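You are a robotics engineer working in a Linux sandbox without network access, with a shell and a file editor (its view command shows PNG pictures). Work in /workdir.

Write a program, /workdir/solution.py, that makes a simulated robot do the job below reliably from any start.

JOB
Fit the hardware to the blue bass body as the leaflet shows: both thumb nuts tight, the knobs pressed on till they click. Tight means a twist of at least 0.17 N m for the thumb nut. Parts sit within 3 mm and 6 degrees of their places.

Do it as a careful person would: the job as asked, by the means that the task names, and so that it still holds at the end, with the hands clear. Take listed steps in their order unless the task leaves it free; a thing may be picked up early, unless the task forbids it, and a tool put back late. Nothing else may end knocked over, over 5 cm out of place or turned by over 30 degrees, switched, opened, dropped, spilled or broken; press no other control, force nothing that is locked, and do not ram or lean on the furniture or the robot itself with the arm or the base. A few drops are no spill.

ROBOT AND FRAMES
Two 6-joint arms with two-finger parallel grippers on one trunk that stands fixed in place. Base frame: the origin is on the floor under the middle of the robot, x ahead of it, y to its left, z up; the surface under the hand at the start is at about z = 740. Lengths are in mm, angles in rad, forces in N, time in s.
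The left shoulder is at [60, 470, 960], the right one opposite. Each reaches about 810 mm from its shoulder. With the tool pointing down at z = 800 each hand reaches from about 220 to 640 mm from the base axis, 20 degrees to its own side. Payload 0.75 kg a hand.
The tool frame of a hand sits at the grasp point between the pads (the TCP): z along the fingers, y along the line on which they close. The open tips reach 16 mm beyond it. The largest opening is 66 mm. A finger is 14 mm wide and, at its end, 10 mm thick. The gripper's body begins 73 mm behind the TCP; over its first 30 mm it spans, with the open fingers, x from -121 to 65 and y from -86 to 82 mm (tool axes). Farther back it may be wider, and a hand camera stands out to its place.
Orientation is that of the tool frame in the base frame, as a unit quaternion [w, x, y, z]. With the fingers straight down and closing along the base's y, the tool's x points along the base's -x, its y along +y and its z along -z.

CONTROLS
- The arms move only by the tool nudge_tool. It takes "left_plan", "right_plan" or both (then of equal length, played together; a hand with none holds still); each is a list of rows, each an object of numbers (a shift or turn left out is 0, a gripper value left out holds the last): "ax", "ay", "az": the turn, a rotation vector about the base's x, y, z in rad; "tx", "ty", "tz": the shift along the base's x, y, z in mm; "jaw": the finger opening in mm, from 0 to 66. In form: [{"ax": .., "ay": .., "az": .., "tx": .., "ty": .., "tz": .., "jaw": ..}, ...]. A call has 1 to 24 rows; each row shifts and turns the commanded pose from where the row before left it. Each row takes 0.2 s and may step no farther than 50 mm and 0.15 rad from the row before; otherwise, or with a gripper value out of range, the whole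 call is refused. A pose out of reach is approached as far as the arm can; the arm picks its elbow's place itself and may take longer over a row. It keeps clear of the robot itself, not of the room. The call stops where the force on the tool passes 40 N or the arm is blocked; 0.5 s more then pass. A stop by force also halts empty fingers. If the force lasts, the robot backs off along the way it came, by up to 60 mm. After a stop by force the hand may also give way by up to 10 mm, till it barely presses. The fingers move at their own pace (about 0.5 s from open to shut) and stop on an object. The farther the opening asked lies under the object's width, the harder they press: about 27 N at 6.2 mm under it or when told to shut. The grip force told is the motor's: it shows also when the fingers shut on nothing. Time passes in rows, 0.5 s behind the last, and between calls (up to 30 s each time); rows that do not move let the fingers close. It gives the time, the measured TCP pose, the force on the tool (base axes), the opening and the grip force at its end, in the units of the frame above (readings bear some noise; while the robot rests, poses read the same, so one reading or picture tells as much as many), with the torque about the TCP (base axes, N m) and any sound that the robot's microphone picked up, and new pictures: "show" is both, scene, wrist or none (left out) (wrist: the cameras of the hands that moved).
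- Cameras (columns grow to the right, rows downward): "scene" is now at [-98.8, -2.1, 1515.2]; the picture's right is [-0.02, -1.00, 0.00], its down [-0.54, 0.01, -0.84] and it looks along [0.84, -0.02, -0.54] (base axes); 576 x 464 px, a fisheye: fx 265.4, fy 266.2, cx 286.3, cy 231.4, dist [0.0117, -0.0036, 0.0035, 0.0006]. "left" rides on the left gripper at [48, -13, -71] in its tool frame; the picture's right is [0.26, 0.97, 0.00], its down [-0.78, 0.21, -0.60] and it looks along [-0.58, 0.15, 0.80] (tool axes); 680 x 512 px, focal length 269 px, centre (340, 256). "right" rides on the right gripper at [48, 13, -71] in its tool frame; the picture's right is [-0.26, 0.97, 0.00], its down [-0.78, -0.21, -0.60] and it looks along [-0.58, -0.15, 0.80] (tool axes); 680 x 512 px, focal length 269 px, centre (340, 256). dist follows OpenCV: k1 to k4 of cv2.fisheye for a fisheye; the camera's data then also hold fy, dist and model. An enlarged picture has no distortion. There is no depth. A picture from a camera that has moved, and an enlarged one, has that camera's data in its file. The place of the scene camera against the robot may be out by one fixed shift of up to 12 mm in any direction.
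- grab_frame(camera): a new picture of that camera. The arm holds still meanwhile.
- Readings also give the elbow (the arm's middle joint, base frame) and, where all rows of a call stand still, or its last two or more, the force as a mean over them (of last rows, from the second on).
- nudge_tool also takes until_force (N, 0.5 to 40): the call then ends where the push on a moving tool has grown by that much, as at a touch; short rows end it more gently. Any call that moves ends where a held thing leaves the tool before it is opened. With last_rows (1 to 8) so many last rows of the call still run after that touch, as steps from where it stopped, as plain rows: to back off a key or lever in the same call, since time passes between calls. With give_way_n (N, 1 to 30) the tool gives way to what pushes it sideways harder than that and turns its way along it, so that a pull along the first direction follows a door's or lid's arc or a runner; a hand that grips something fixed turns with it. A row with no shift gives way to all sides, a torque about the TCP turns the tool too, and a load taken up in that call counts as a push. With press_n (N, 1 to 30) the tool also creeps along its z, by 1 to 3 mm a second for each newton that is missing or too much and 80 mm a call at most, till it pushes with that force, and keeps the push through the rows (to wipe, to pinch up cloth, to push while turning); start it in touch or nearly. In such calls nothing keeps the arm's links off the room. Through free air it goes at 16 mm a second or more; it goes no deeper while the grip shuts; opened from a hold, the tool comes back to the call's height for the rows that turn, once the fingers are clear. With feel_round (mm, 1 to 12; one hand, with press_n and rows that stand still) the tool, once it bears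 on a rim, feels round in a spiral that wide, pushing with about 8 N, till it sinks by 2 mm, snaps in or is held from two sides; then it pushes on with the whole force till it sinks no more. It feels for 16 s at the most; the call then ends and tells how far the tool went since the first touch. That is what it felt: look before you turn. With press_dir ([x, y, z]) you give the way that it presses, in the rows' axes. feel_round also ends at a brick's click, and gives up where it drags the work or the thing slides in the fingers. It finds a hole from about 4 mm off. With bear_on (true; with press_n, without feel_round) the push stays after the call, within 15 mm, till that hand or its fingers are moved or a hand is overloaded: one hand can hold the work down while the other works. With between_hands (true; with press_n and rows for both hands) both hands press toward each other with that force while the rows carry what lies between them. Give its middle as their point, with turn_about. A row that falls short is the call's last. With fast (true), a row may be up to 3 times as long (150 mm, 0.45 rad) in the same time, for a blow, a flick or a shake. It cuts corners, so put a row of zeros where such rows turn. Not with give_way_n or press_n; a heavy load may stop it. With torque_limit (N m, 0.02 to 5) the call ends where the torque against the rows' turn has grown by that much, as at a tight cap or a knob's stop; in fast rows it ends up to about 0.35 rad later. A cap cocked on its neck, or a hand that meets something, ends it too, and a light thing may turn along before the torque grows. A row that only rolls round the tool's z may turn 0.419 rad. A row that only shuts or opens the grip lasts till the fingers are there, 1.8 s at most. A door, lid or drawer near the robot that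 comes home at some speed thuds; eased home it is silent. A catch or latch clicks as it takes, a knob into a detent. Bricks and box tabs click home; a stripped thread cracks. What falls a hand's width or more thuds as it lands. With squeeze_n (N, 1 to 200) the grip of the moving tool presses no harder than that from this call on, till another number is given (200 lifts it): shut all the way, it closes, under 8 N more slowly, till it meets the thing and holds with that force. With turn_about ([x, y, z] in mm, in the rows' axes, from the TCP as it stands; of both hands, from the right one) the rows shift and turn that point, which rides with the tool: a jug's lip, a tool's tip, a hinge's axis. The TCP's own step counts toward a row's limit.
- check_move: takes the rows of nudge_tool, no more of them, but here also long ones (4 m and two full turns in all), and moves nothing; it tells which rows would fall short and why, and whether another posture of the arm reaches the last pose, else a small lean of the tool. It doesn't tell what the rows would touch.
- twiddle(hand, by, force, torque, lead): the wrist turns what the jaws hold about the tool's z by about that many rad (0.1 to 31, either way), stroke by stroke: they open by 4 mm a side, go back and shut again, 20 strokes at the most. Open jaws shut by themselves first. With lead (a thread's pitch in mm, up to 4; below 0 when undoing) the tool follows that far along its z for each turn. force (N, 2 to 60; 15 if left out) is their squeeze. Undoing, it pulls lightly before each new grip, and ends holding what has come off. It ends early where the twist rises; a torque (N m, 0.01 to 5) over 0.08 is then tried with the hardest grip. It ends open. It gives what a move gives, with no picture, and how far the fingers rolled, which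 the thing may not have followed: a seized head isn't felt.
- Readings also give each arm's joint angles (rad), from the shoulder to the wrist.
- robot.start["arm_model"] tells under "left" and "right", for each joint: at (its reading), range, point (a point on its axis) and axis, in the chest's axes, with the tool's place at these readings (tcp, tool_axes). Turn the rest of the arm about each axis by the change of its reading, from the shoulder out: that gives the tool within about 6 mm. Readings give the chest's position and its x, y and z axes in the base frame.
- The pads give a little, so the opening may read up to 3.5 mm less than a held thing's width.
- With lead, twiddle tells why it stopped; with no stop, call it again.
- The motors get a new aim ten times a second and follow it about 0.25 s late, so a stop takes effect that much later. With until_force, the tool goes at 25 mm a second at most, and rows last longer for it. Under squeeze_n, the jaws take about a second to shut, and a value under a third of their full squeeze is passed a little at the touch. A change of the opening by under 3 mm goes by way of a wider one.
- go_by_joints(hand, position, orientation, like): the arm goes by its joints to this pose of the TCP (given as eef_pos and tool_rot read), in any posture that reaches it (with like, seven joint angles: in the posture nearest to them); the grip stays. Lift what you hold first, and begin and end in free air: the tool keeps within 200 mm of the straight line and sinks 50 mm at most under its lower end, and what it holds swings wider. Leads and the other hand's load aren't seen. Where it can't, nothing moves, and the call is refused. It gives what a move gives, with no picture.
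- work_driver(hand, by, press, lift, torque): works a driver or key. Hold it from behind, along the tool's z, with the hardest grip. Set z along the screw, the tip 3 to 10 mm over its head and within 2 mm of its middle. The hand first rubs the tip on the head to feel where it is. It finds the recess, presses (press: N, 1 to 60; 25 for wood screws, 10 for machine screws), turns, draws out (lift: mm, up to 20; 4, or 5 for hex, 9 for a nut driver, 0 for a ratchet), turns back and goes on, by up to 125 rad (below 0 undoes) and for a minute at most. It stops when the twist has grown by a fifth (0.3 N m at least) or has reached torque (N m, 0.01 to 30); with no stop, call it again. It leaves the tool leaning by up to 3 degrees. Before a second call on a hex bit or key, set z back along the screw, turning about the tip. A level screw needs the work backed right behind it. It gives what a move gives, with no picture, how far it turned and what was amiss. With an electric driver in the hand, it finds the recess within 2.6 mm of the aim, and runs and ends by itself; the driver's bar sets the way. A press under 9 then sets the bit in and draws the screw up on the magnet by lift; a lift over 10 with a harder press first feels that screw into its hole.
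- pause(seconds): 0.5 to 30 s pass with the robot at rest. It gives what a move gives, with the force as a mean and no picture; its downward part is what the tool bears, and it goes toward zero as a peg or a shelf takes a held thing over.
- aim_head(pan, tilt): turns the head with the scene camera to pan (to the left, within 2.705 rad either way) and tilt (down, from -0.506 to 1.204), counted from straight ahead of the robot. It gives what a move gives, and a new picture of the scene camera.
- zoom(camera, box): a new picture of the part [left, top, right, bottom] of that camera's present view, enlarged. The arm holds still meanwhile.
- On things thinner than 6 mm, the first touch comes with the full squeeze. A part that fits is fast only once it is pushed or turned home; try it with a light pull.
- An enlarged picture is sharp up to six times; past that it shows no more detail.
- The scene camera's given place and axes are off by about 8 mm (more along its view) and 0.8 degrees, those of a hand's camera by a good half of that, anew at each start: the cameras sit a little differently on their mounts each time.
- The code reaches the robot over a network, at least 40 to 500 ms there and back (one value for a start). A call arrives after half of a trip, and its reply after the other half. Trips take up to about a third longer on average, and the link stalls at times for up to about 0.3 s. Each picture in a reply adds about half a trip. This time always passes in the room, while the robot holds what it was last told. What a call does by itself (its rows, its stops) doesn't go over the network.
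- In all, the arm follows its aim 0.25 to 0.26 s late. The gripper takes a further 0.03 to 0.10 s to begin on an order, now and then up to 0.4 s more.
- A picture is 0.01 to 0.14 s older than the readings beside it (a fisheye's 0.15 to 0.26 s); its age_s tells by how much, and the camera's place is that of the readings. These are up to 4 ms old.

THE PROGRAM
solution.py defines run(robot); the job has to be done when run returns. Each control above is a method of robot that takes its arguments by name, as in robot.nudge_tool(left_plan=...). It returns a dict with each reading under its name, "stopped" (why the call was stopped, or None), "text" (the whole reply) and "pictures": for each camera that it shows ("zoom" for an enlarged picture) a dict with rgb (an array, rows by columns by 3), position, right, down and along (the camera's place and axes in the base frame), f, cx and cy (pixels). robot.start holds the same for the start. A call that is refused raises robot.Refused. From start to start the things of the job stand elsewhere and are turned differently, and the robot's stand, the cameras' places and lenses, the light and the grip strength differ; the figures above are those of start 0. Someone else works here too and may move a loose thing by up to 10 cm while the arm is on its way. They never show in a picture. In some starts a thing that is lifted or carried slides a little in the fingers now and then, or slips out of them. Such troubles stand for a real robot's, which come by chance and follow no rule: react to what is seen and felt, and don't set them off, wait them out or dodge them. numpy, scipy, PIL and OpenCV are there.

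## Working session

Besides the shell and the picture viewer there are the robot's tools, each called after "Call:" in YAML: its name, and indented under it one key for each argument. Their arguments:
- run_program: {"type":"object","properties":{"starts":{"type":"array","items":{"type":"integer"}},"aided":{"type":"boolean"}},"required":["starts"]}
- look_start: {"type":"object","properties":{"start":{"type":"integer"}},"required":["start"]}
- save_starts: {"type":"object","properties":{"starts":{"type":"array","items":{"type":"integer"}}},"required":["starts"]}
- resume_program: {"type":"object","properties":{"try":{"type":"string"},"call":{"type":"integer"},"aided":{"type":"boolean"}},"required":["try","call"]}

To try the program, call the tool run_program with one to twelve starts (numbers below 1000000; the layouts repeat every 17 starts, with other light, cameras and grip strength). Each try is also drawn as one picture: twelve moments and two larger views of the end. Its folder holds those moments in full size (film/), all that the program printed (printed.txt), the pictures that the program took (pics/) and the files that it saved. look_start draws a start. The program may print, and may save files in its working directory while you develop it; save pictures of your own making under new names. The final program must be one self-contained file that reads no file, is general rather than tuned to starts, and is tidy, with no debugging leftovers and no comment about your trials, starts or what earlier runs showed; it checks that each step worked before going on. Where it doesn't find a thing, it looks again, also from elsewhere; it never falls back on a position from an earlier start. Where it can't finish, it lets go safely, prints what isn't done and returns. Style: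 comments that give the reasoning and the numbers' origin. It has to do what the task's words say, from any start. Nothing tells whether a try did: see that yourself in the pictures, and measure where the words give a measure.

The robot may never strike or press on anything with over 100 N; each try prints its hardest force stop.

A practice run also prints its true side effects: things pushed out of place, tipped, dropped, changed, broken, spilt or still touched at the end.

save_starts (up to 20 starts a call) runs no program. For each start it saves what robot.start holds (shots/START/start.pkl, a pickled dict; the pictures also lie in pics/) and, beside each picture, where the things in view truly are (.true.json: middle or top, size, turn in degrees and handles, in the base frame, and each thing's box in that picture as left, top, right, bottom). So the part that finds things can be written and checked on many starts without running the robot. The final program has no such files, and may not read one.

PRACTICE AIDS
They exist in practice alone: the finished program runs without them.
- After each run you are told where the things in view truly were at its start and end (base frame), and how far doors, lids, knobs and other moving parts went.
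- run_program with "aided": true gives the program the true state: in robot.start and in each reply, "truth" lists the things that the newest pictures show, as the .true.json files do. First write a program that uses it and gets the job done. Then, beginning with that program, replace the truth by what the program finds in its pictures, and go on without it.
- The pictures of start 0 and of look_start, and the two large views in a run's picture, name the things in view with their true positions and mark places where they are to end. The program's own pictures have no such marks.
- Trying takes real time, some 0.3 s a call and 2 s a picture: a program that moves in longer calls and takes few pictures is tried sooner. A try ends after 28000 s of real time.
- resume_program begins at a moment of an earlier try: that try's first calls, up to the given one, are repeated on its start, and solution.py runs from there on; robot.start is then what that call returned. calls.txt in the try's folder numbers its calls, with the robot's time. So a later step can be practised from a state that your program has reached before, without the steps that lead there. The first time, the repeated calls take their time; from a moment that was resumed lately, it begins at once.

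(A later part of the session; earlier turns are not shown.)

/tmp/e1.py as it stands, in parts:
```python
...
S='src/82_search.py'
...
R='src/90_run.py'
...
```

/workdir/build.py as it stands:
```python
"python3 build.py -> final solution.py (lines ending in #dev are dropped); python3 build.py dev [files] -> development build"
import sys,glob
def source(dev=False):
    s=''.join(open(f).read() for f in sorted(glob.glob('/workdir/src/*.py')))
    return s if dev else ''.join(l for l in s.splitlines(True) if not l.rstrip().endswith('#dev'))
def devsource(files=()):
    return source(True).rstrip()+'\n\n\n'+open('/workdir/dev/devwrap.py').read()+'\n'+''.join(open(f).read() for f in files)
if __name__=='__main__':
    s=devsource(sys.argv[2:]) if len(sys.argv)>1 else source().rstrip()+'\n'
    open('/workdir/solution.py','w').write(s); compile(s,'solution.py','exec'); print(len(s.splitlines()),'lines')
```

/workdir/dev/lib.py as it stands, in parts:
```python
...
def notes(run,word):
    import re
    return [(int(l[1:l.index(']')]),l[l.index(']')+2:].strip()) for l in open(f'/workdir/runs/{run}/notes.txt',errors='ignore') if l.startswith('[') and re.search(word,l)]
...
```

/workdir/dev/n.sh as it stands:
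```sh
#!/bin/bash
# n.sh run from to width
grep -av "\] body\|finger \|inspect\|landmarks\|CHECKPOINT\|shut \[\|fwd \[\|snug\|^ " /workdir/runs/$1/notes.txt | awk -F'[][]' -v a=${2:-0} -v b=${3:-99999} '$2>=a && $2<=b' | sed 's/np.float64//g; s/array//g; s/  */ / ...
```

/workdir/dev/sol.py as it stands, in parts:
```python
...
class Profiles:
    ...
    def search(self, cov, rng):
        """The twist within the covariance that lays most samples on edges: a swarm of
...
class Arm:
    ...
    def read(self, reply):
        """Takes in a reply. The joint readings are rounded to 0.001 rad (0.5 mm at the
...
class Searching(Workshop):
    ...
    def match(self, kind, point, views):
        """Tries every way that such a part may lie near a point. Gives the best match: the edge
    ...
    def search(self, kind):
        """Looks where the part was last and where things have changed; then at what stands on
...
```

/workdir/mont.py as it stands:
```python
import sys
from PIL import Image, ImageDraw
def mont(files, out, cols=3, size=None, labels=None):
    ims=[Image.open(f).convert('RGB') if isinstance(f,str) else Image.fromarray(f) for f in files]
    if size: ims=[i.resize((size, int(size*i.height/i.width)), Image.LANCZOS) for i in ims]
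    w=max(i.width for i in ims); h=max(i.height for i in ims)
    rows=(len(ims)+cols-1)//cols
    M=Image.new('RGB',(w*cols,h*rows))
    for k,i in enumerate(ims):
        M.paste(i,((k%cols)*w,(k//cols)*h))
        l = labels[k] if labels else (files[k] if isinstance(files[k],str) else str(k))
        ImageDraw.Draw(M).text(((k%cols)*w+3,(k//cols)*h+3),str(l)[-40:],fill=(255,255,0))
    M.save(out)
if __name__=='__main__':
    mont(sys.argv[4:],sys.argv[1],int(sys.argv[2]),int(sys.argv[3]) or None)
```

View /workdir/runs/026_start82/film.png

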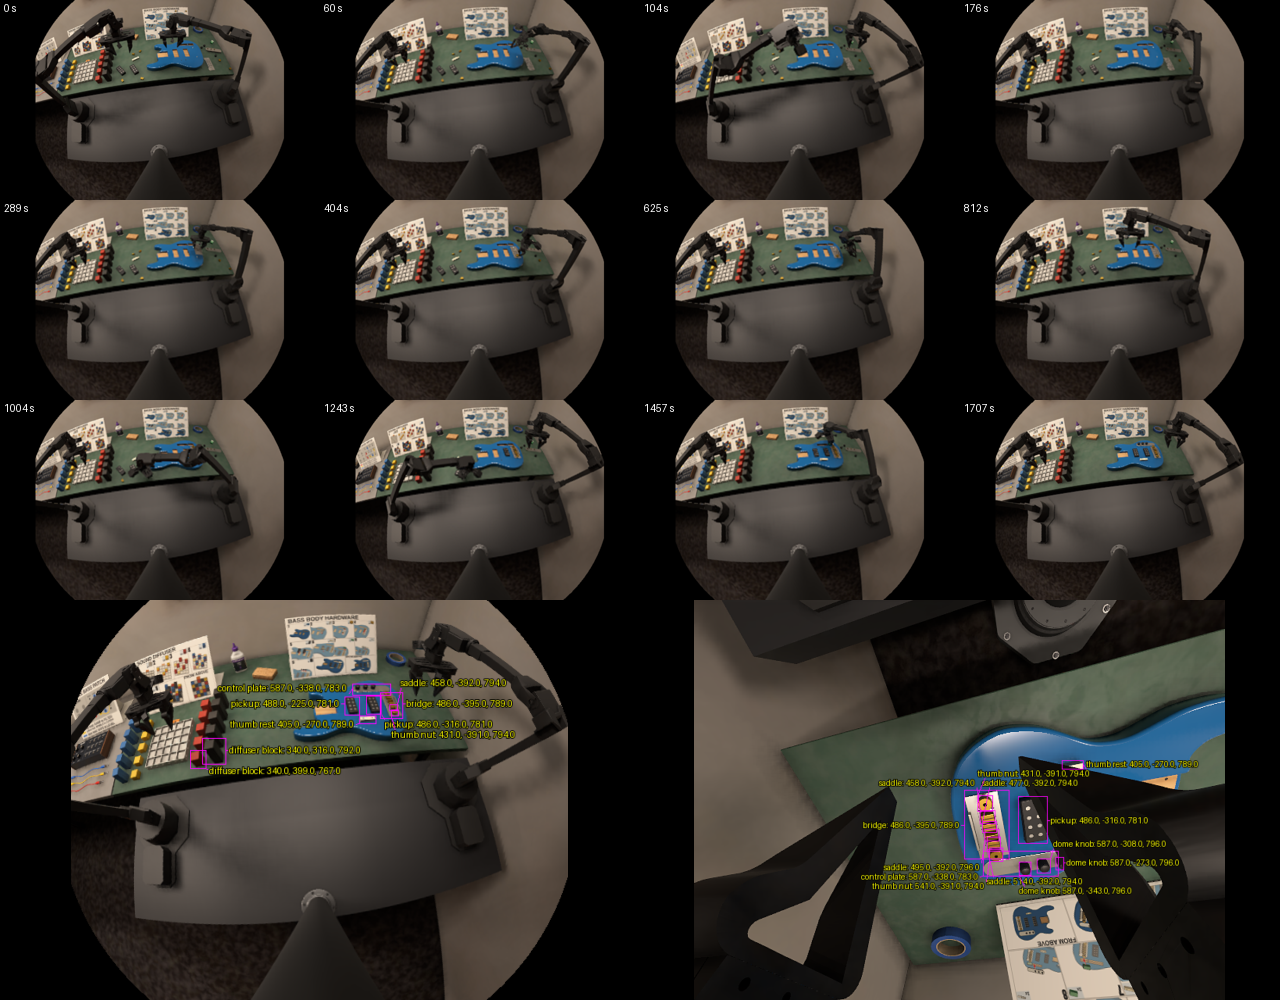

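```bash
cd /workdir && ls runs/026_start82/fits | grep "^05[3-5]\|^060\|^095"; dev/n.sh 026_start82 488 552 200; ls runs/026_start82/pics | wc -l; ls runs/026_start82/keep; cat dev/devwrap.py | sed -n 1,200p | grep -n "def draw" -A14
```

```text
0536_landmarks.jpg
0537_seat_bridge.jpg
0538_held1.jpg
0538_held4.jpg
0546_landmarks.jpg
0550_landmarks.jpg
0551_seat_saddle.jpg
0551_seat_saddle1.jpg
0558_hover_saddle.jpg
0601_landmarks.jpg
0602_seat_saddle.jpg
0603_seat_saddle.jpg
0604_seat_saddle.jpg
0605_seat_saddle.jpg
0950_seat_saddle.jpg
0951_seat_saddle.jpg
0952_seat_saddle.jpg
0953_seat_saddle.jpg
0955_landmarks.jpg
0956_seat_pickup.jpg
0957_seat_pickup.jpg
0959_landmarks.jpg
[488] seated saddle 0.87 182 [-0.41 0.69 0.77 1.3 -1.22 0.23] sd [0.05 0.03 0.09 0.14 0.41 0.15]
[488] seated saddle 0.87 182 [-0.41 0.69 0.76 1.32 -1.4 0.24] sd [0.05 0.03 0.09 0.14 0.42 0.15]
[488] RESULT saddle [-0.41 0.69 0.77 1.3 -1.22 0.23]
[493] direct saddle [566.07 116.9 739.24 0. 0. 70.28] 2.21 None
[493] relay left 3.93 1.72 [320. 0. 739.24 0. 0. 20. ] tilt 10.0 lands 0.0 0
[495] hover saddle [0.8] 93 [ 0.24 -0.25 -1.14 0.67 -0. 0.04]
[505] grip at [-0.68 0.13 -1.62 -0.38 -0.41 -0.06]
[506] width 20.9 31.0
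[509] held saddle 1.0 89 [ 0.17 -0.52 -0.86 -2.68 0.18 0.12] 20.9
[509] held saddle 1.0 89 [ 0.05 -0.53 -0.86 -2.76 1.11 -0.45] 20.9
[512] set down [-1.07 -1.06 0.85 0.04 -0.12 -0.24]
[520] direct saddle [321.07 1.06 739.24 0. 0. 20.24] 2.21 2.21
[522] hover saddle [0.85] 97 [-0.49 1.65 -0.67 -0.27 0.02 -0.22]
[532] grip at [-0.26 -0.22 0.84 0.04 -0.33 -0.04]
[533] width 20.8 31.0
[537] seated bridge 0.9 204 [-0.23 -0.18 -0.57 0.29 -0.49 -0.12] sd [0.04 0.04 0.11 0.26 0.12 0.05]
[538] held saddle 0.95 72 [ 0.77 1.08 1.03 -1.1 -0.11 -0.11] 20.8
[538] held saddle 0.97 75 [ 1.2 0.98 1.4 -0.91 -2.89 -1.14] 20.8
[538] slip [-0.61 -0.75 -2.06] [0.09 1.1 0.13]
[539] lined up [ 0.14 -0.29 -1.15 0.15 -0.29 0.18]
[540] dipped [-0.66 -2.21 1.32 -0.83 -0.08 -0.18]
[541] lowered -2.0 [-0.4 -1.25 0.98 -0.55 -0.08 -0.06]
[541] IN saddle 0
[551] seated saddle 0.66 151 [-0.52 0.96 1.07 -3.08 2.09 -0.72] sd [0.05 0.04 0.08 0.19 0.34 0.19]
[551] seated saddle 0.68 155 [-0.56 0.94 1.11 -3.18 2.46 -0.7 ] sd [0.05 0.04 0.08 0.19 0.35 0.19]
[551] RESULT saddle [-0.52 0.96 1.07 -3.08 2.09 -0.72]
536
0305.pkl
0311.pkl
0319.pkl
57:def draw(fit,views,tag):
58-    from PIL import Image
59-    _os.makedirs('fits',exist_ok=True)
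60-    for k,v in enumerate(views):
61-        im=(255*(v.rgb/255.)**.7).astype(np.uint8); im[v.open==0]=(im[v.open==0]*.7+[30,0,30]).astype(np.uint8)
62-        if hasattr(fit,'matched'):
63-            p=fit.profiles
64-            for u,m,w in zip(p.pixels,fit.matched,p.view_of):
65-                if w==k: cv2.circle(im,tuple((u*16).round().astype(int)),18,(0,255,0) if m else (255,0,0),-1,cv2.LINE_AA,4)
66-        Image.fromarray(im).save('fits/%04d_%s%s.jpg'%(ncall(),tag.replace(' ','_'),k or ''),quality=85)
67:def drawmap(b):
68-    from PIL import Image
69-    H=b.loose; im=cv2.applyColorMap(np.clip(np.sqrt(H)*14,0,255).astype(np.uint8),cv2.COLORMAP_TURBO)[...,::-1].copy(); im[H==0]=0; im[(H==0)&~b.top]=60
70-    for sp in b.spots:
71-        box=cv2.boxPoints(cv2.minAreaRect(sp.xy.astype(np.float32))); cv2.polylines(im,[np.stack(b.grid.index(box)[::-1],1).astype(np.int32)],True,{'brass':(255,200,0),'dark':(255,0,255),'light':(255,255,255)}[sp.colour])
72-    _os.makedirs('fits',exist_ok=True); Image.fromarray(im[::-1,::-1]).save('fits/%04d_map.png'%ncall())
73-def rel(J,goal): a=J.held.arm; return tw(inverse(goal)@a.tool()@J.held.T)
74:def drawdiff(pair,step,changed):
75-    from PIL import Image
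76-    _os.makedirs('fits',exist_ok=True); g=Grid(2.0); z=782
77-    ims=[(255*(g.seen(v,v.rgb,z)/255.)**.7).astype(np.uint8) for v in pair]; d=np.clip(step*500,0,255).astype(np.uint8); d[changed]=(255,0,0)
78-    c=g.index(pair[1].camera[:3,3]); y0=max(0,c[1]-210)
79-    Image.fromarray(np.hstack([i[30:330,y0:y0+420][::-1,::-1] for i in ims+[d]])).save('fits/%04d_diff%d.jpg'%(ncall(),int(-pair[1].camera[1,3])),quality=88)
80-def keep(tag,kind,point,views,J):
81-    _os.makedirs('keep',exist_ok=True)
82-    vs=[dict(jpg=cv2.imencode('.jpg',v.rgb,[1,95])[1],f=v.f,centre=v.centre,camera=v.camera,open=np.packbits(v.open)) for v in views]
83-    _pickle.dump(dict(tag=tag,kind=kind.name,point=point,views=vs,ground=J.planner.obstacles.ground.astype(np.float16),body=J.body),open('keep/%04d.pkl'%ncall(),'wb'))
84-def st(J,goal,hold,r,tag):
85-    R=J.rig.right; T=R.tool(); tr=''
86-    if 'truth' in J.rig.robot.start:
87-        t=[x for x in J.rig.robot.grab_frame(camera='right').get('truth',[]) if 'nut' in x['name'] and np.linalg.norm(np.array(x['centre'][:2])-goal[:2,3])<20]
88-        tr=[(x['yaw'],x['centre'][2]) for x in t]
```

```bash
cd /workdir/runs/026_start82/fits && python3 /workdir/mont.py /workdir/pics/m.png 3 600 0538_held1.jpg 0551_seat_saddle.jpg 0551_seat_saddle1.jpg 0604_seat_saddle.jpg 0952_seat_saddle.jpg 0599_seat_saddle.jpg
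```

```text
(no output)
```

View /workdir/pics/m.png

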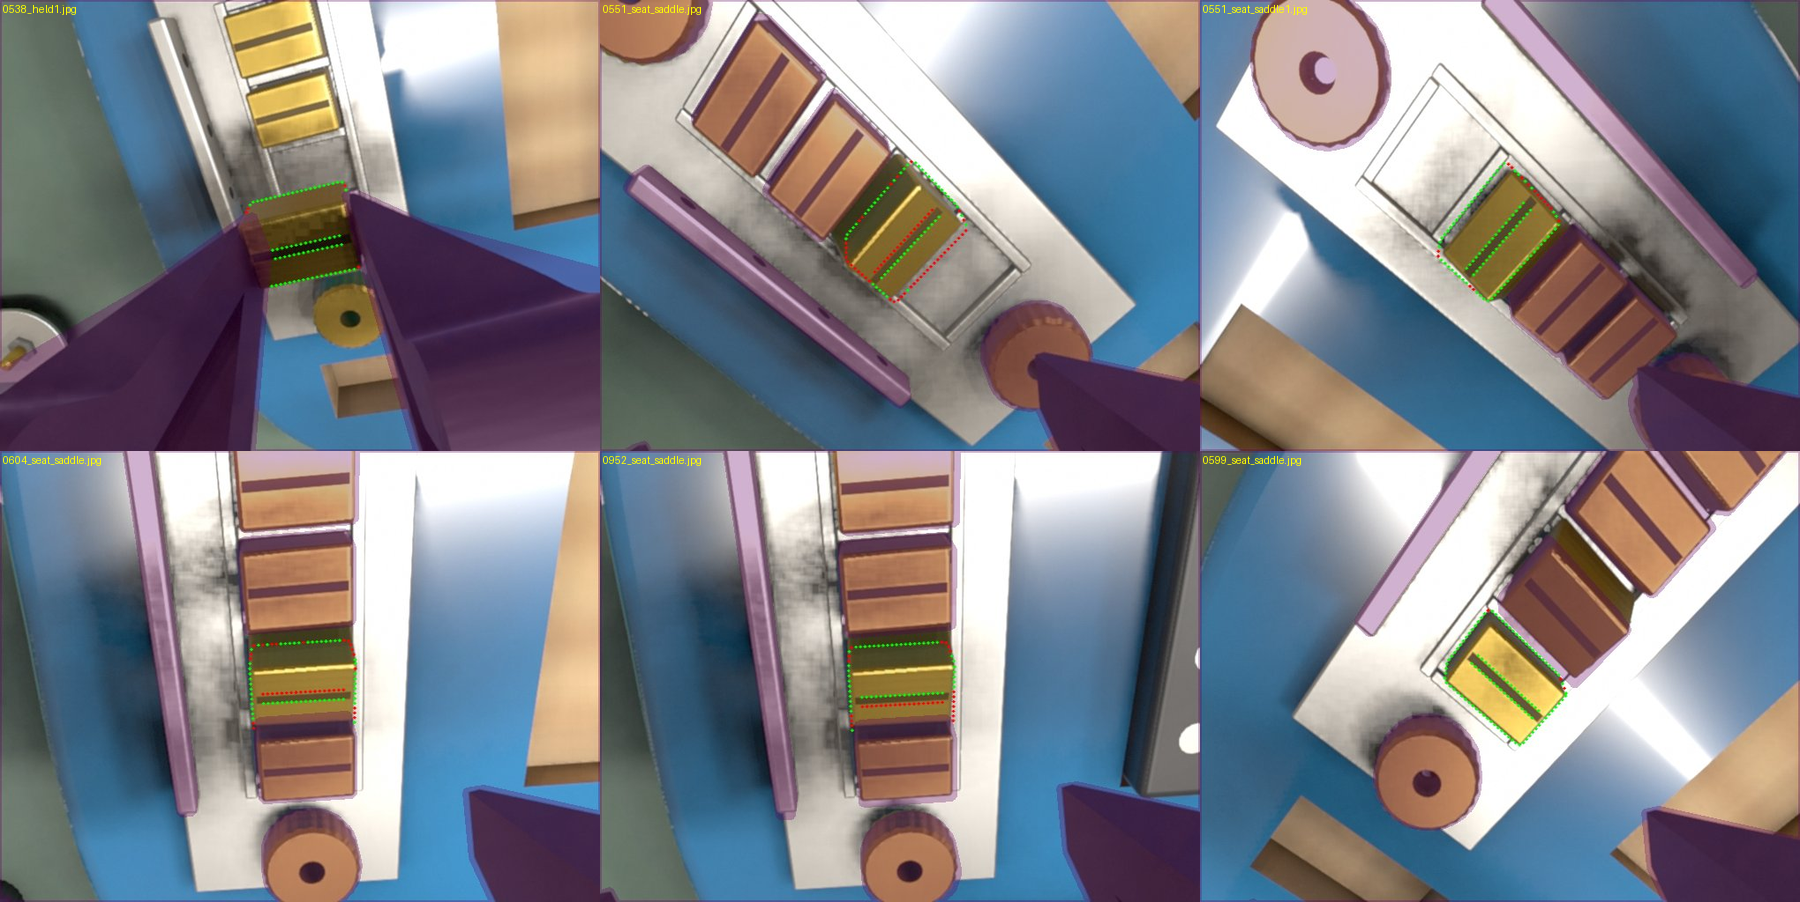

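```bash
cd /workdir && python3 - <<'EOF'
import re,glob,numpy as np,collections
D=collections.defaultdict(list); R=collections.defaultdict(list); S=collections.defaultdict(list)
for f in sorted(glob.glob('runs/02[3456]_*/notes.txt')):
    T=open(f,errors='ignore').read().split('\n'); 
    for i,l in enumerate(T):
        m=re.match(r'\[(\d+)\] seated ([a-z ]+) ([0-9.]+) (\d+) \[(.*?)\]',l)
        if m:
            n=re.match(r'\[(\d+)\] seated',T[i+1]); p=re.match(r'\[(\d+)\] seated',T[i-1])
            if n and n[1]==m[1]: D[m[2]].append((float(m[3]),int(m[4]),f[5:16],m[1]))
            elif not(p and p[1]==m[1]) and not 'held' in T[i+1]: R[m[2]].append((float(m[3]),int(m[4]),f[5:16],m[1]))
        m=re.match(r'\[(\d+)\] IN saddle',l)
        if m: S[0].append((f[5:16],m[1],re.sub(' +',' ',T[i-2][-42:]),re.sub(' +',' ',T[i-1][-42:])))
for nm,X in (('examine',D),('review',R)):
  for k,v in X.items():
    v.sort(); print(nm,k,len(v),np.percentile([x[0] for x in v],[5,10,25,50]).round(2),[x for x in v[:7]])
a=np.array([np.array(re.search(r'\[(.*)\]',s[3])[1].split(),float) for s in S[0] if '[' in s[3]]); print(len(a),a.mean(0).round(2),a.std(0).round(2))
EOF
```

```text
examine bridge 20 [0.76 0.76 0.8  0.84] [(0.71, 641, '026_start82', '160'), (0.76, 631, '025_start78', '398'), (0.76, 699, '024_start71', '134'), (0.76, 701, '025_start74', '426'), (0.77, 708, '026_start84', '136'), (0.81, 656, '025_start79', '716'), (0.81, 720, '026_start85', '133')]
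examine thumb nut 58 [0.61 0.63 0.69 0.81] [(0.44, 88, '024_start71', '172'), (0.59, 132, '026_start85', '239'), (0.6, 119, '024_start68', '243'), (0.61, 120, '024_start68', '171'), (0.62, 123, '024_start64', '260'), (0.62, 138, '026_start84', '167'), (0.63, 124, '024_start71', '255')]
examine saddle 61 [0.76 0.81 0.86 0.9 ] [(0.66, 151, '026_start82', '551'), (0.72, 163, '024_start69', '462'), (0.75, 170, '026_start80', '546'), (0.76, 173, '024_start69', '415'), (0.77, 174, '024_start67', '429'), (0.79, 179, '026_start86', '413'), (0.81, 183, '024_start67', '480')]
examine pickup 30 [0.84 0.85 0.9  0.94] [(0.8, 288, '026_start81', '672'), (0.84, 303, '026_start82', '659'), (0.84, 304, '026_start87', '640'), (0.85, 305, '026_start87', '692'), (0.86, 308, '024_start68', '668'), (0.89, 318, '026_start80', '719'), (0.89, 319, '026_start84', '702')]
examine thumb rest 16 [0.65 0.79 0.93 0.95] [(0.62, 161, '025_start76', '340'), (0.66, 172, '025_start75', '285'), (0.92, 238, '026_start87', '742'), (0.92, 242, '026_start85', '821'), (0.93, 243, '024_start64', '730'), (0.93, 245, '024_start68', '716'), (0.94, 249, '026_start83', '774')]
examine battery 17 [0.85 0.88 0.9  0.97] [(0.77, 158, '026_start84', '851'), (0.87, 178, '026_start81', '772'), (0.88, 191, '026_start83', '829'), (0.88, 213, '026_start86', '754'), (0.9, 185, '024_start69', '746'), (0.95, 196, '024_start67', '754'), (0.97, 199, '024_start64', '799')]
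examine control plate 20 [0.8  0.84 0.88 0.92] [(0.8, 500, '024_start66', '922'), (0.8, 617, '024_start69', '777'), (0.84, 513, '026_start86', '786'), (0.86, 570, '026_start84', '884'), (0.86, 628, '025_start75', '349'), (0.89, 540, '026_start82', '851'), (0.9, 563, '025_start74', '225')]
review saddle 104 [0.77 0.83 0.9  0.95] [(0.61, 56, '026_start82', '604'), (0.62, 56, '026_start82', '952'), (0.63, 71, '026_start82', '951'), (0.73, 80, '024_start68', '892'), (0.73, 81, '024_start66', '677'), (0.77, 86, '024_start68', '574'), (0.77, 86, '026_start80', '608')]
review pickup 24 [0.96 0.97 0.99 0.99] [(0.94, 160, '026_start84', '1010'), (0.96, 154, '024_start68', '899'), (0.96, 168, '026_start85', '1018'), (0.98, 147, '026_start81', '995'), (0.98, 172, '024_start68', '898'), (0.98, 173, '026_start81', '994'), (0.99, 127, '026_start85', '1019')]
review thumb rest 12 [0.98 0.98 0.99 0.99] [(0.97, 131, '026_start80', '972'), (0.98, 132, '024_start68', '902'), (0.99, 133, '024_start64', '968'), (0.99, 133, '026_start82', '960'), (0.99, 133, '026_start87', '909'), (0.99, 134, '024_start66', '1020'), (0.99, 134, '026_start81', '998')]
review control plate 12 [1. 1. 1. 1.] [(0.99, 199, '026_start85', '1025'), (1.0, 201, '024_start69', '882'), (1.0, 202, '026_start83', '995'), (1.0, 204, '026_start86', '954'), (1.0, 206, '026_start81', '1001'), (1.0, 208, '026_start87', '912'), (1.0, 210, '026_start80', '975')]
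60 [ 0.12  0.02 -0.16 -0.02 -0.01 -0.04] [0.45 0.65 0.65 0.19 0.15 0.12]
```

```bash
cd /workdir && cat src/20_edges.py | sed -n 1,320p; for s in 80 81 84 85 86; do echo "== $s"; grep -a -B7 -A1 TROUBLE runs/026_start$s/notes.txt | grep -av "CHECKPOINT\|landmarks" | sed 's/np.float64//g; s/array//g; s/  */ /g' | cut -c1-150; done
```

```text
# ---------------------------------------------------------------------------
# Pictures, and fitting the edges of a known shape to them
# ---------------------------------------------------------------------------

# Signed edge detectors: weights on the steps of log red, green and blue from the
# outside of an outline to its inside. ANY takes a step of whatever colour.
ANY = (0.0, 0.0, 0.0)
DARKER = (-0.58, -0.58, -0.58)
LIGHTER = (0.58, 0.58, 0.58)
WARMER = (0.7, 0.0, -0.7)


def picture_pose(picture):
    axes = np.stack([picture["right"], picture["down"], picture["along"]], 1)
    u, _, vt = np.linalg.svd(axes)
    return pose(picture["position"], u @ vt)


class View:
    """An undistorted picture, the pose of its camera and the pixels that are not hidden."""

    def __init__(self, picture, camera):
        self.rgb = np.ascontiguousarray(picture["rgb"])
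        self.f = float(picture["f"])
        self.centre = np.array([picture["cx"], picture["cy"]], float)
        self.camera = camera
        self.smooth = cv2.GaussianBlur(self.rgb.astype(np.float32), (0, 0), 0.7)
        self.open = np.zeros(self.rgb.shape[:2], np.uint8)
        self.open[2:-2, 2:-2] = 1

    def project(self, points):
        """Pixel coordinates (whole numbers at the pixels' middles) and depths."""
        local = apply(inverse(self.camera), points)
        depth = local[..., 2]
        return self.centre - 0.5 + self.f * local[..., :2] / np.maximum(depth, 1)[..., None], depth

    def on_level(self, pixels, z):
        """Where the rays through these pixels meet the level z."""
        plane = (np.asarray(pixels, float) - self.centre + 0.5) / self.f
        rays = np.concatenate([plane, np.ones_like(plane[..., :1])], -1) @ self.camera[:3, :3].T
        eye = self.camera[:3, 3]
        return eye + rays * ((z - eye[2]) / np.minimum(rays[..., 2], -1e-3))[..., None]

    def cover(self, image, points, margin=0):
        """Clears in `image` what the convex hull of the points covers."""
        pixels, depth = self.project(points)
        if (depth > 1).sum() >= 3:
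            hull = cv2.convexHull(np.clip(pixels[depth > 1], -2e4, 2e4).round().astype(np.int32))
            cv2.fillConvexPoly(image, hull, 0)
            if margin >= 1:
                cv2.polylines(image, [hull], True, 0, int(2 * margin))

    def hide(self, points, margin=0):
        self.cover(self.open, points, margin)

    def shows(self, points):
        pixels, depth = self.project(points)
        return (depth > 1) & (sample(self.open, pixels, cv2.INTER_NEAREST) > 0)


def edge_map(view, tolerance):
    """For each pixel and each of eight directions, whether an edge crosses that direction within
    so many pixels: from -1 for none to 1 for a strong one, and 0 where the view is hidden."""
    down, right = np.gradient(np.log(view.smooth + 12), axis=(0, 1))
    steps = np.dstack([np.linalg.norm(right * np.cos(angle) + down * np.sin(angle), axis=2)
                       for angle in np.arange(8) * np.pi / 8])
    steps *= steps > 0.9 * steps.max(2, keepdims=True)
    size = 2 * round(tolerance) + 1
    steps = ndimage.maximum_filter(steps, (size, size, 1))
    return (steps - 0.05) / (steps + 0.05) * view.open[..., None]


def sample(image, pixels, how=cv2.INTER_LINEAR):
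    """Values of the image at pixels of any array shape; zero outside."""
    flat = np.clip(pixels, -1e4, 1e4).astype(np.float32).reshape(-1, 2)
    if not len(flat):
        return np.zeros(pixels.shape[:-1] + image.shape[2:], image.dtype)
    grid = np.pad(flat, ((0, -len(flat) % 256), (0, 0))).reshape(-1, 256, 2)
    values = cv2.remap(image, grid, None, how).reshape((-1,) + image.shape[2:])
    return values[:len(flat)].reshape(pixels.shape[:-1] + image.shape[2:])


def segment(a, b, inward, detector=ANY, step=1.5):
    """Edge samples along a straight line: rows of point, direction, inward, detector."""
    a, b = np.array(a, float), np.array(b, float)
    count = max(2, round(np.linalg.norm(b - a) / step))
    points = a + (np.arange(count)[:, None] + 0.5) / count * (b - a)
    return np.c_[points, np.tile(np.r_[unit(b - a), inward, detector], (count, 1))]


def rectangle(x, y, z, length, width, detector=ANY, step=1.5):
    """Edge samples round a level rectangle, its very corners left out."""
    a, b, rows = length / 2, width / 2, []
    for s in (-1, 1):
        rows.append(segment((x + s * a, y - b + 0.5, z), (x + s * a, y + b - 0.5, z), (-s, 0, 0), detector, step))
        rows.append(segment((x - a + 0.5, y + s * b, z), (x + a - 0.5, y + s * b, z), (0, -s, 0), detector, step))
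    return np.vstack(rows)


def ring(x, y, z, radius, count=24):
    angle = np.arange(count) * 2 * np.pi / count
    return np.c_[x + radius * np.cos(angle), y + radius * np.sin(angle), np.full(count, float(z))]


def circle(x, y, z, radius, detector=ANY, count=16):
    points = ring(x, y, z, radius, count)
    inward = unit([x, y, z] - points)
    return np.c_[points, np.cross(inward, (0, 0, 1)), inward, np.tile(detector, (count, 1))]


def moved(T, rows):
    """Edge samples taken from the frame of T to the frame that T is given in."""
    R = T[:3, :3].T
    return np.c_[apply(T, rows[:, :3]), rows[:, 3:6] @ R, rows[:, 6:9] @ R, rows[:, 9:]]


def turned(profile, x=0.0, y=0.0, count=48):
    """Vertices of a convex solid of revolution from (radius, z) pairs."""
    return np.vstack([ring(x, y, z, radius, count) for radius, z in profile])


def block(xs, ys, zs, rounding=0.0):
    """Vertices of a box whose edges are rounded."""
    if not rounding:
        return corners(xs, ys, zs)
    inner = corners(*[(low + rounding, high - rounding) for low, high in (xs, ys, zs)])
    ball = unit(corners((0, 0.4, 1), (0, 0.4, 1), (0, 0.4, 1))[1:])
    return np.vstack([c + rounding * ball * np.sign(c - inner.mean(0)) for c in inner])


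class Shape:
    """Convex pieces, which give the outline from any side, and marks on faces that look up.
    Screens are pieces that only hide; what lies under the floor is sunk out of sight.
    `step` is the spacing of the samples along the outline, for all pieces or for each."""

    def __init__(self, pieces=(), marks=(), step=1.5, screens=(), floor=-np.inf):
        self.pieces = list(pieces)
        self.marks = np.vstack(marks) if len(marks) else np.zeros((0, 12))
        self.step = np.broadcast_to(step, len(self.pieces))
        self.screens = list(screens)
        self.floor = floor
        self.points = np.vstack(self.pieces + [self.marks[:, :3]])

    def edges(self, view, T):
        """The edge samples that the view can show with the shape at T."""
        eye = apply(inverse(T), view.camera[:3, 3])
        pixels = [view.project(apply(T, piece))[0].astype(np.float32) for piece in self.pieces + self.screens]
        orders = [cv2.convexHull(p, returnPoints=False).ravel() for p in pixels]
        hulls = [p[order] for p, order in zip(pixels, orders)]
        rows = [self.marks[self.marks[:, 2] < eye[2]] if self.pieces else self.marks]
        for k, piece in enumerate(self.pieces + self.screens):
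            # Only a piece that stands above a mark can hide it.
            marks = rows[0]
            covered = within(hulls[k], view.project(apply(T, marks[:, :3]))[0], 2)
            rows[0] = marks[~(covered & (marks[:, 2] < piece[:, 2].max() - 1))]
        for k, piece in enumerate(self.pieces):
            outline = self.outline(piece[orders[k]], piece.mean(0), eye, self.step[k])
            for other, hull in zip(self.pieces + self.screens, hulls):
                if other is not piece:
                    covered = within(hull, view.project(apply(T, outline[:, :3]))[0], 2)
                    outline = outline[~(covered & (outline[:, 2] < other[:, 2].max() + 2))]
            rows.append(outline)
        rows = np.vstack(rows)
        return rows[view.shows(apply(T, rows[:, :3])) & (rows[:, 2] > self.floor)]

    @staticmethod
    def outline(loop, middle, eye, step):
        sides = np.roll(loop, -1, 0) - loop
        sight = unit(loop - eye)
        lengths = np.linalg.norm(np.cross(sides, sight), axis=1) + 1e-9
        ends = np.cumsum(lengths)
        along = np.arange(step / 2, ends[-1], step)
        k = np.searchsorted(ends, along)
        points = loop[k] + sides[k] * (1 - (ends[k] - along) / lengths[k])[:, None]
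        inward = unit(np.cross(sides[k], sight[k]))
        inward *= np.sign(((middle - points) * inward).sum(1))[:, None]
        return np.c_[points, unit(sides[k]), inward, np.zeros_like(points)]


def within(hull, pixels, margin):
    """Which pixels lie in a convex polygon or within the margin of it."""
    sides = unit(np.roll(hull, -1, 0) - hull)
    outward = np.c_[sides[:, 1], -sides[:, 0]]
    outward *= np.sign(((hull - hull.mean(0)) * outward).sum())
    return (pixels @ outward.T - (hull * outward).sum(1) < margin).all(1)


class Profiles:
    """Colour profiles across the expected edges, and how each edge moves with the pose."""

    def __init__(self, views, shape, T, cov):
        parts = [self.lay_out(view, shape.edges(view, T), T) for view in views]
        self.rows, self.pixels, self.normals, self.J = (np.concatenate(column) for column in zip(*parts))
        self.view_of = np.concatenate([np.full(len(part[0]), k) for k, part in enumerate(parts)])
        self.count = len(self.rows)
        if not self.count:
            return
        self.sigma = np.sqrt(np.einsum("ij,jk,ik->i", self.J, cov, self.J))
        self.reach = int(np.clip(3.2 * np.percentile(self.sigma, 90) + 4, 6, 220))
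        offsets = np.arange(-self.reach, self.reach + 1.0)
        colours, shown = [], []
        for view, (_, pixels, normals, _) in zip(views, parts):
            line = pixels[:, None] + offsets[:, None] * normals[:, None]
            aside = 1.2 * normals[:, None, ::-1] * (1, -1)
            colours.append(sum(sample(view.smooth, line + k * aside) for k in (-1, 0, 1)) / 3)
            shown.append(sample(view.open, line, cv2.INTER_NEAREST))
        self.colours = np.concatenate(colours)
        # Steps of the logarithm count alike in light and shade; the 12 grey levels
        # keep the grain of the darkest parts from counting as edges.
        steps = np.gradient(np.log(self.colours + 12), axis=1)
        detector = self.rows[:, 9:]
        signed = np.einsum("isc,ic->is", steps, detector)
        strength = np.where(detector.any(1)[:, None], np.maximum(signed, 0), np.linalg.norm(steps, axis=2))
        self.strength = strength * ndimage.minimum_filter1d(np.concatenate(shown), 3, axis=1)

    @staticmethod
    def lay_out(view, rows, T):
        points = rows[:, :3]

        def shift(direction):
            return (view.project(apply(T, points + 0.01 * direction))[0] - pixels) / 0.01

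        pixels = view.project(apply(T, points))[0]
        normals = unit(shift(rows[:, 3:6]))[:, ::-1] * (1, -1)
        normals *= np.where((shift(rows[:, 6:9]) * normals).sum(1) < 0, -1, 1)[:, None]
        by_shift = np.stack([(shift(axis) * normals).sum(1) for axis in np.eye(3)], 1)
        return rows, pixels, normals, np.c_[by_shift, np.cross(points, by_shift)]

    def search(self, cov, rng):
        """The twist within the covariance that lays most samples on edges: a swarm of
        guesses, thinned and drawn tighter as the edges are sharpened."""
        response = (self.strength / (self.strength + 0.08)).astype(np.float32)
        root = np.linalg.cholesky(cov)
        pick = np.arange(0, self.count, max(1, self.count // 160))
        response, moves = response[pick], (self.J[pick] @ root).astype(np.float32)
        swarm = 1.3 * rng.standard_normal((3000, 6)).astype(np.float32)
        scale = 0.3
        while True:
            blur = scale * np.median(self.sigma)
            widened = ndimage.maximum_filter1d(response, 2 * int(blur / 2) + 1, axis=1)
            widened = np.pad(ndimage.gaussian_filter1d(widened, max(0.5, blur / 2), axis=1), ((0, 0), (1, 1)))
            index = np.clip(np.rint(swarm @ moves.T) + self.reach + 1, 0, 2 * self.reach + 2).astype(np.intp)
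            score = widened[np.arange(len(pick)), index].mean(1) - 0.002 * (swarm ** 2).sum(1)
            swarm = swarm[np.argsort(-score)[:50]]
            if blur < 0.6:
                return root @ swarm[0]
            swarm = np.repeat(swarm, 24, 0) + scale * rng.standard_normal((1200, 6)).astype(np.float32)
            scale *= 0.65

    def nearest_edges(self, window):
        """Offset in pixels to the best edge near each sample, and whether there is one."""
        offsets = np.arange(-self.reach, self.reach + 1.0)
        strength, rows = self.strength, np.arange(self.count)
        peaks = strength * (strength >= ndimage.maximum_filter1d(strength, 3, axis=1))
        worth = peaks / (peaks + 0.15) * np.exp(-0.5 * (offsets / window) ** 2)
        k = worth[:, 3:-3].argmax(1) + 3
        # The logarithm draws an edge toward its dark side, so its place is taken from the
        # plain colours: it lies where they have gone half of their way.
        local = self.colours[rows[:, None], k[:, None] + np.arange(-3, 4)]
        steps = np.diff(local, axis=1)
        way = unit(local[:, 5] - local[:, 1])
        weight = np.maximum(np.einsum("isc,ic->is", steps, way), 0) ** 2 + 1e-9
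        found = offsets[k] + weight @ (np.arange(6) - 2.5) / weight.sum(1)
        return found, peaks[rows, k] > 0.035


def slide(view, edges, shape, T, shifts):
    """How well a shape lies on the view's edge map at each of some shifts from T."""
    middle = pose(np.median(shifts, 0)) @ T
    rows = shape.edges(view, middle)
    every = 1 + len(rows) // 70
    rows, _, normals, _ = Profiles.lay_out(view, rows[::every], middle)
    pixels = view.project(apply(T, rows[:, :3]) + shifts[:, None])[0]
    x, y = np.moveaxis(np.clip(pixels.round(), 0, np.array(edges.shape[1::-1]) - 1).astype(int), 2, 0)
    directions = np.rint(np.arctan2(normals[:, 1], normals[:, 0]) * 8 / np.pi).astype(int) % 8
    return edges[y, x, directions].sum(1) * every


class Fit:
    """Pose of a shape that best explains the edges in some views, given a guess and its
    covariance (a twist in the shape's frame). `support` is the share of the visible edge
    samples that found an edge; `information` and `pull` are the normal equations."""

    PIXEL_NOISE = 0.8  # generous, as the errors along one edge are not independent

    def __init__(self, views, shape, guess, cov):
        self.T, self.cov, self.support, self.count, self.missed = guess, cov, 0.0, 0, 0
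        rng = np.random.default_rng(0)
        for share in (1.0, 0.06):
            profiles = Profiles(views, shape, self.T, share * cov)
            if profiles.count < 12:
                return
            if np.median(profiles.sigma) > 1.0:
                self.T = self.T @ from_twist(profiles.search(share * cov, rng))
        prior = np.linalg.inv(cov)
        for window in (2.5, 1.8, 1.4, 1.2):
            profiles = Profiles(views, shape, self.T, 0 * cov)
            if profiles.count < 12:
                return
            offsets, found = profiles.nearest_edges(window)
            J, step = profiles.J, np.zeros(6)
            astray = to_twist(inverse(guess) @ self.T)
            for _ in range(4):
                misfit = offsets - J @ step
                weight = found / (1 + (misfit / (0.5 * window)) ** 2) ** 2 / self.PIXEL_NOISE ** 2
                self.information = (J.T * weight) @ J
                step = np.linalg.solve(self.information + prior, J.T @ (weight * offsets) - prior @ astray)
            self.T = self.T @ from_twist(step)
        misfit = offsets - J @ step
        self.pull = J.T @ (weight * misfit)
        self.cov = np.linalg.inv(self.information + prior)
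        self.profiles, self.misfit = profiles, misfit
        self.matched = found & (abs(misfit) < 1.3)
        self.support, self.count, self.missed = self.matched.mean(), int(self.matched.sum()), int((~self.matched).sum())

== 80
[335] RESULT thumb nut [-0.12 0.15 0.49 0.97 0.64 0. ]
[339] direct saddle [516.42 154.13 739.4 0. 0. 76.46] 1.33 None
[339] relay left 1.33 0.0 [340. 0. 781.4 0. 0. 0. ] tilt 0.0 lands 0.0 0
[341] hover saddle [0.79] 91 [ 0.47 0.23 -1.72 0.5 -0.03 0.09]
[346] grip at [ 0.15 0.27 -0.32 0.13 -0.07 0.03]
[347] width 0.0 25.7
[347] TROUBLE saddle the fingers missed the saddle
--
[410] seated saddle 0.93 209 [-0.68 1.27 1.39 2.09 -1.08 0.01] sd [0.05 0.04 0.1 0.17 0.4 0.15]
[410] RESULT saddle [-0.71 1.26 1.28 2.04 -0.67 -0.04]
[414] direct saddle [642.37 138.15 739.4 0. 0. 106.99] 2.67 None
[414] relay left 7.33 4.66 [340. 0. 781.4 0. 0. 0. ] tilt -35.0 lands 0.0 0
[416] hover saddle [0.78] 87 [-1. 0.86 -1.98 -0.16 0.12 0.03]
[420] blocked [-3.02 1.96 -5.38 -0.03 0.09 -1.02] [ 0.03 -0.17 19.85 -0.07 -7.85 -1.28]
[421] TROUBLE saddle something is in the hand's way
== 81
[874] RESULT knob [0. 0. 0. 0. 0. 0.]
[905] body [ 480. -265. 782. 0. 0. 0.] 0.64
[912] located knob 276 3 lie 0 [ 710.08 -378.68 740.29 0.55 -0.1 -180. ] [(273, 0), (271, 0), (202, 5)]
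[916] direct knob [ 710. -378.57 740.18 0. -0. -180. ] 0.0 3.76
[918] hover knob [0.93] 75 [-0.86 -1.09 -0.62 -0.17 0. 0. ]
[923] blocked [-3.07 -0.55 -6. 0.17 0.12 -0.05] [-0.46 1.27 8.24 5.83 -3.79 -1.9 ]
[924] TROUBLE knob something is in the hand's way
== 84
[456] seated saddle 0.85 193 [ 0.6 0.34 0.24 0.64 0.11 -0.11] sd [0.06 0.03 0.1 0.16 0.46 0.14]
[456] seated saddle 0.85 192 [ 0.6 0.34 0.25 0.65 0.08 -0.11] sd [0.06 0.03 0.11 0.16 0.49 0.14]
[456] RESULT saddle [ 0.6 0.34 0.24 0.64 0.11 -0.11]
[460] direct saddle [665.03 230.98 740.94 0. 0. 116.74] 2.47 None
[460] relay left 5.61 3.14 [ 340. 0. 782.94 0. 0. -160. ] tilt 36.0 lands 0.0 0
[462] hover saddle [0.0] 0 [0. 0. 0. 0. 0. 0.]
[462] TROUBLE saddle it is no longer where it was
--
[802] RESULT thumb rest [ 0.13 0.02 -0.52 0.04 0.31 -0.12]
[806] direct battery [ 598.81 -422.82 740.94 0. 0. 27.22] 2.4 3.54
[808] hover battery [0.94, 0.7] 142 [ 0.09 0.23 -0.45 0.09 -0.45 0.17]
[811] grip at [ 0.21 -0.07 0.78 0.5 0.05 -0.03]
[812] width 25.2 20.8
[814] ! nudge_tool stopped in row 1 (right hand): the held thing left the tool; the commanded pose is now the measured one []
[814] TROUBLE battery stopped in row 1 (right hand): the held thing left the tool; the commanded pose is now the measured one
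== 85
[444] seated saddle 0.98 206 [ 0.76 0.26 0.7 0.57 0.53 -0.01] sd [0.04 0.03 0.07 0.13 0.28 0.13]
[444] seated saddle 0.98 206 [ 0.76 0.26 0.7 0.58 0.54 -0.02] sd [0.04 0.03 0.07 0.13 0.28 0.13]
[444] RESULT saddle [ 0.76 0.26 0.7 0.57 0.53 -0.01]
[449] direct saddle [ 522.65 161.13 738.85 0. 0. -165.11] 1.6 None
[449] relay left 2.93 0.0 [ 280. 0. 738.85 0. 0. -100. ] tilt 0.0 lands 0.0 0
[451] hover saddle [0.0] 0 [0. 0. 0. 0. 0. 0.]
[451] TROUBLE saddle it is no longer where it was
== 86
[499] grip at [ 0.54 0.87 -0.44 0.18 -0.45 -0.05]
[500] width 21.0 31.2
[504] seated bridge 0.94 191 [ 0.25 0.11 -1.16 0.14 -0.11 0.01] sd [0.07 0.04 0.13 0.3 0.16 0.07]
[505] held saddle 0.84 64 [ 0.12 -0.79 0.31 0.09 -0.03 0.09] 21.0
[505] held saddle 0.97 76 [-0.14 -2.85 -8.82 -3.36 0.18 0.26] 21.0
[505] slip [-5.37 -0.11 7.91] [ 0.26 -3.36 -0.18]
[505] TROUBLE saddle the saddle has slid in the fingers
--
[522] grip at [ 0.56 -0.05 0.3 0.26 -0.1 0.03]
[523] width 20.9 30.9
[527] seated bridge 0.93 166 [ 0.51 -0.21 -0.63 -0.07 -0.69 -0.13] sd [0.05 0.03 0.09 0.27 0.15 0.05]
[528] held saddle 0.99 79 [ 0.01 -0.02 3.12 0.49 0.1 0.13] 20.9
[528] held saddle 1.0 80 [ 0.01 0.08 3.39 0.27 -0.04 0.23] 20.9
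[528] slip [ 0.11 0.03 -3.5 ] [ 0.1 0.49 -0.13]
[528] TROUBLE saddle the saddle has slid in the fingers
```

```bash
cd /workdir && sed -n 50,200p dev/lib.py; sed -n 1,56p dev/devwrap.py; sed -n 88,140p dev/devwrap.py; grep -l -i "replay" dev/*.py
```

```text
        im[-1]=200; out.append(im)
    save(np.vstack(out),f)
def newrun(run):
    "calls of a run made with devwrap, pictures filled in lazily by pics()"
    L=pickle.load(open(f'/workdir/runs/{run}/log.pkl','rb'))
    fs=sorted(glob.glob(f'/workdir/runs/{run}/pics/*.png'),key=lambda f:int(os.path.basename(f).split('_')[0]))
    first=[f for f in fs if os.path.basename(f).startswith('000_')]; fs=[f for f in fs if f not in first]
    for c in L[0][2]['pictures']: L[0][2]['pictures'][c]['rgb']=np.zeros((512,680,3),np.uint8)
    E=[p for e in L[1:] for p in e[2]['pictures'].values()]
    if len(E)!=len(fs): print('pictures',len(E),'files',len(fs))
    for p,f in zip(E,fs): p['file']=f
    return L
def pic(e):
    p=dict(list(e[2]['pictures'].values())[0]); p['rgb']=np.array(Image.open(p['file']).convert('RGB')); return p
class Replay:
    "serves the logged replies of a run in their order"
    class Refused(Exception): pass
    def __init__(s,run,first=0):
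        s.L=newrun(run); s.k=first; s.start=s.L[0][2]
    def __getattr__(s,name):
        if name.startswith('__'): raise AttributeError(name)
        def f(**kw):
            s.k+=1; n,_,r=s.L[s.k]; assert n==name,(s.k,n,name); r=dict(r)
            r['pictures']={c:pic(s.L[s.k]) for c in r['pictures']}; return r
        return f
def module(src,out='/tmp/off'):
    os.makedirs(out,exist_ok=True); os.chdir(out)
    import types; m=types.ModuleType('m'); sys.modules['m']=m; exec(compile(src,'m.py','exec'),m.__dict__); m.Tap.offline=1; return m
def fitsets(pattern='*',tag=None,kind=None):
    out=[]
    for f in sorted(glob.glob(f'/workdir/dev/fits_{pattern}.pkl')):
        for d in pickle.load(open(f,'rb')):
            if (tag is None or d['tag'] in tag) and (kind is None or d['kind']==kind):
                vs=[]
                for v in d['views']:
                    rgb=cv2.imdecode(v['jpg'],1); w=View(dict(rgb=rgb,f=v['f'],cx=v['centre'][0],cy=v['centre'][1]),v['camera']); w.open=np.unpackbits(v['open'])[:w.open.size].reshape(w.open.shape); vs.append(w)
                d['views']=vs; out.append(d)
    return out
_runs={}
def runjob(run):
    "the log of a run and its calibrated job (first checkpoint)"
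    if run not in _runs:
        if 'm' not in sys.modules: module(build.devsource([])); os.chdir('/workdir')
        m=sys.modules['m']; _runs[run]=newrun(run),m.restore(sorted(glob.glob(f'/workdir/runs/{run}/ckpt/*.pkl'))[0],None)
    return _runs[run]
def view_at(run,call,mask=True):
    L,J=runjob(run); arm=getattr(J.rig,L[call][1]['camera']); p=pic(L[call])
    arm.read(next(e[2] for e in L[call::-1] if 'left_eef_pos' in e[2])); q=arm.joints_at(p); v=View(p,arm.tool(q)@arm.mount); v.arm,v.q=arm,q
    if mask: Rig.hide_fingers(arm,v)
    return v
def notes(run,word):
    import re
    return [(int(l[1:l.index(']')]),l[l.index(']')+2:].strip()) for l in open(f'/workdir/runs/{run}/notes.txt',errors='ignore') if l.startswith('[') and re.search(word,l)]
def lastvec(s): return np.array(s[s.rindex('[')+1:s.rindex(']')].split(),float)
def untw(v): return from_twist(np.r_[v[:3],np.radians(v[3:])])
import pickle as _pickle, time as _time, traceback as _tb, os as _os, json as _json, io as _io
np.set_printoptions(precision=2,suppress=True,linewidth=200)
STATS=[]
_LOG=open('notes.txt','w')
class Tap:
    calls=[]; base=0
    def __init__(s,robot):
        s._r=robot; s.start=robot.start; s.Refused=robot.Refused
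        Tap.calls=[('start',{},s._strip(robot.start))]; Tap.t0=_time.time()
    @staticmethod
    def _strip(r):
        r=dict(r); r['pictures']={c:{k:v for k,v in p.items() if k!='rgb'} for c,p in r.get('pictures',{}).items()}; return r
    def __getattr__(s,name):
        if name.startswith('__'): raise AttributeError(name)
        def f(**kw):
            r=getattr(s._r,name)(**kw); Tap.calls.append((name,kw,s._strip(r)))
            extra=[l for l in r['text'].split('\n') if not l.startswith(('left','right','time','chest','head','taken','truth','stops so far','stopped')) and 'of its own' not in l]
            if extra or r.get('stopped'): note('   !',name,r.get('stopped'),extra)
            if len(Tap.calls)%100==0: dump()
            return r
        return f
def ncall(): return Tap.base+len(Tap.calls)-1
def note(*a): print('[%d]'%ncall(),*[round(float(x),2) if isinstance(x,(float,np.floating)) else x for x in a],file=_LOG,flush=True)
def tw(T):
    t=to_twist(T); return np.r_[t[:3],np.degrees(t[3:])]
def deg6(t): return np.r_[t[:3],np.degrees(t[3:])]
def dump():
    if not getattr(Tap,'offline',0): _pickle.dump(Tap.calls,open('log.pkl','wb'))
def _named(): return {id(v):k for k,v in globals().items() if not k.startswith('_') and (isinstance(v,type) and v.__module__==Tap.__module__ or type(v).__module__==Tap.__module__ and k.isupper())}
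def checkpoint(job,tag=''):
    import gzip
    named=_named(); _os.makedirs('ckpt',exist_ok=True)
    class P(_pickle.Pickler):
        def persistent_id(s,o): return 'robot' if isinstance(o,Tap) else named.get(id(o))
    planner,job.planner=job.planner,None
    with gzip.open('ckpt/%04d.pkl'%ncall(),'wb',1) as f: P(f,2).dump(job)
    job.planner=planner
    note('CHECKPOINT',tag)
def restore(path,robot):
    import gzip
    class U(_pickle.Unpickler):
        def persistent_load(s,k): return robot if k=='robot' else globals()[k]
    job=U(gzip.open(path)).load()
    if job.planner is None and job.bench is not None: job.update()
    return job
def resumed(robot):
    "the job of /workdir/dev/resume.txt if this try is a resumed one"
    if robot.start.get('time',0)<1: return None
    run,call=open('/workdir/dev/resume.txt').read().split(); Tap.base=int(call)
    return restore('/workdir/runs/%s/ckpt/%04d.pkl'%(run,int(call)),robot)
def guarded(main):
    def run(robot):
        try: main(Tap(robot))
        except Exception: note(_tb.format_exc()); print(_tb.format_exc()[-600:])
        finally: note('STATS',[(k,len(v),round(np.mean([x[0] for x in v]),1),round(np.mean([x[1]>1 for x in v]),2)) for k in sorted({round(x[2],2) for x in STATS}) for v in [[x for x in STATS if round(x[2],2)==k]]]); note('real %.0f s'%(_time.time()-Tap.t0)); dump()
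    return run
        tr=[(x['yaw'],x['centre'][2]) for x in t]
    note(tag,(apply(T,hold)-goal[:3,3]).round(1),'q6 %.3f'%R.q[5],'lead',(R.lead()*1000).round(),'tq',r['right_wrist_torque'][2],'F',r['right_ft_force'],R.width,R.grip,tr)
_run=main=run
run=guarded(_run)
dev/collect.py
dev/lib.py
dev/t14.py
```

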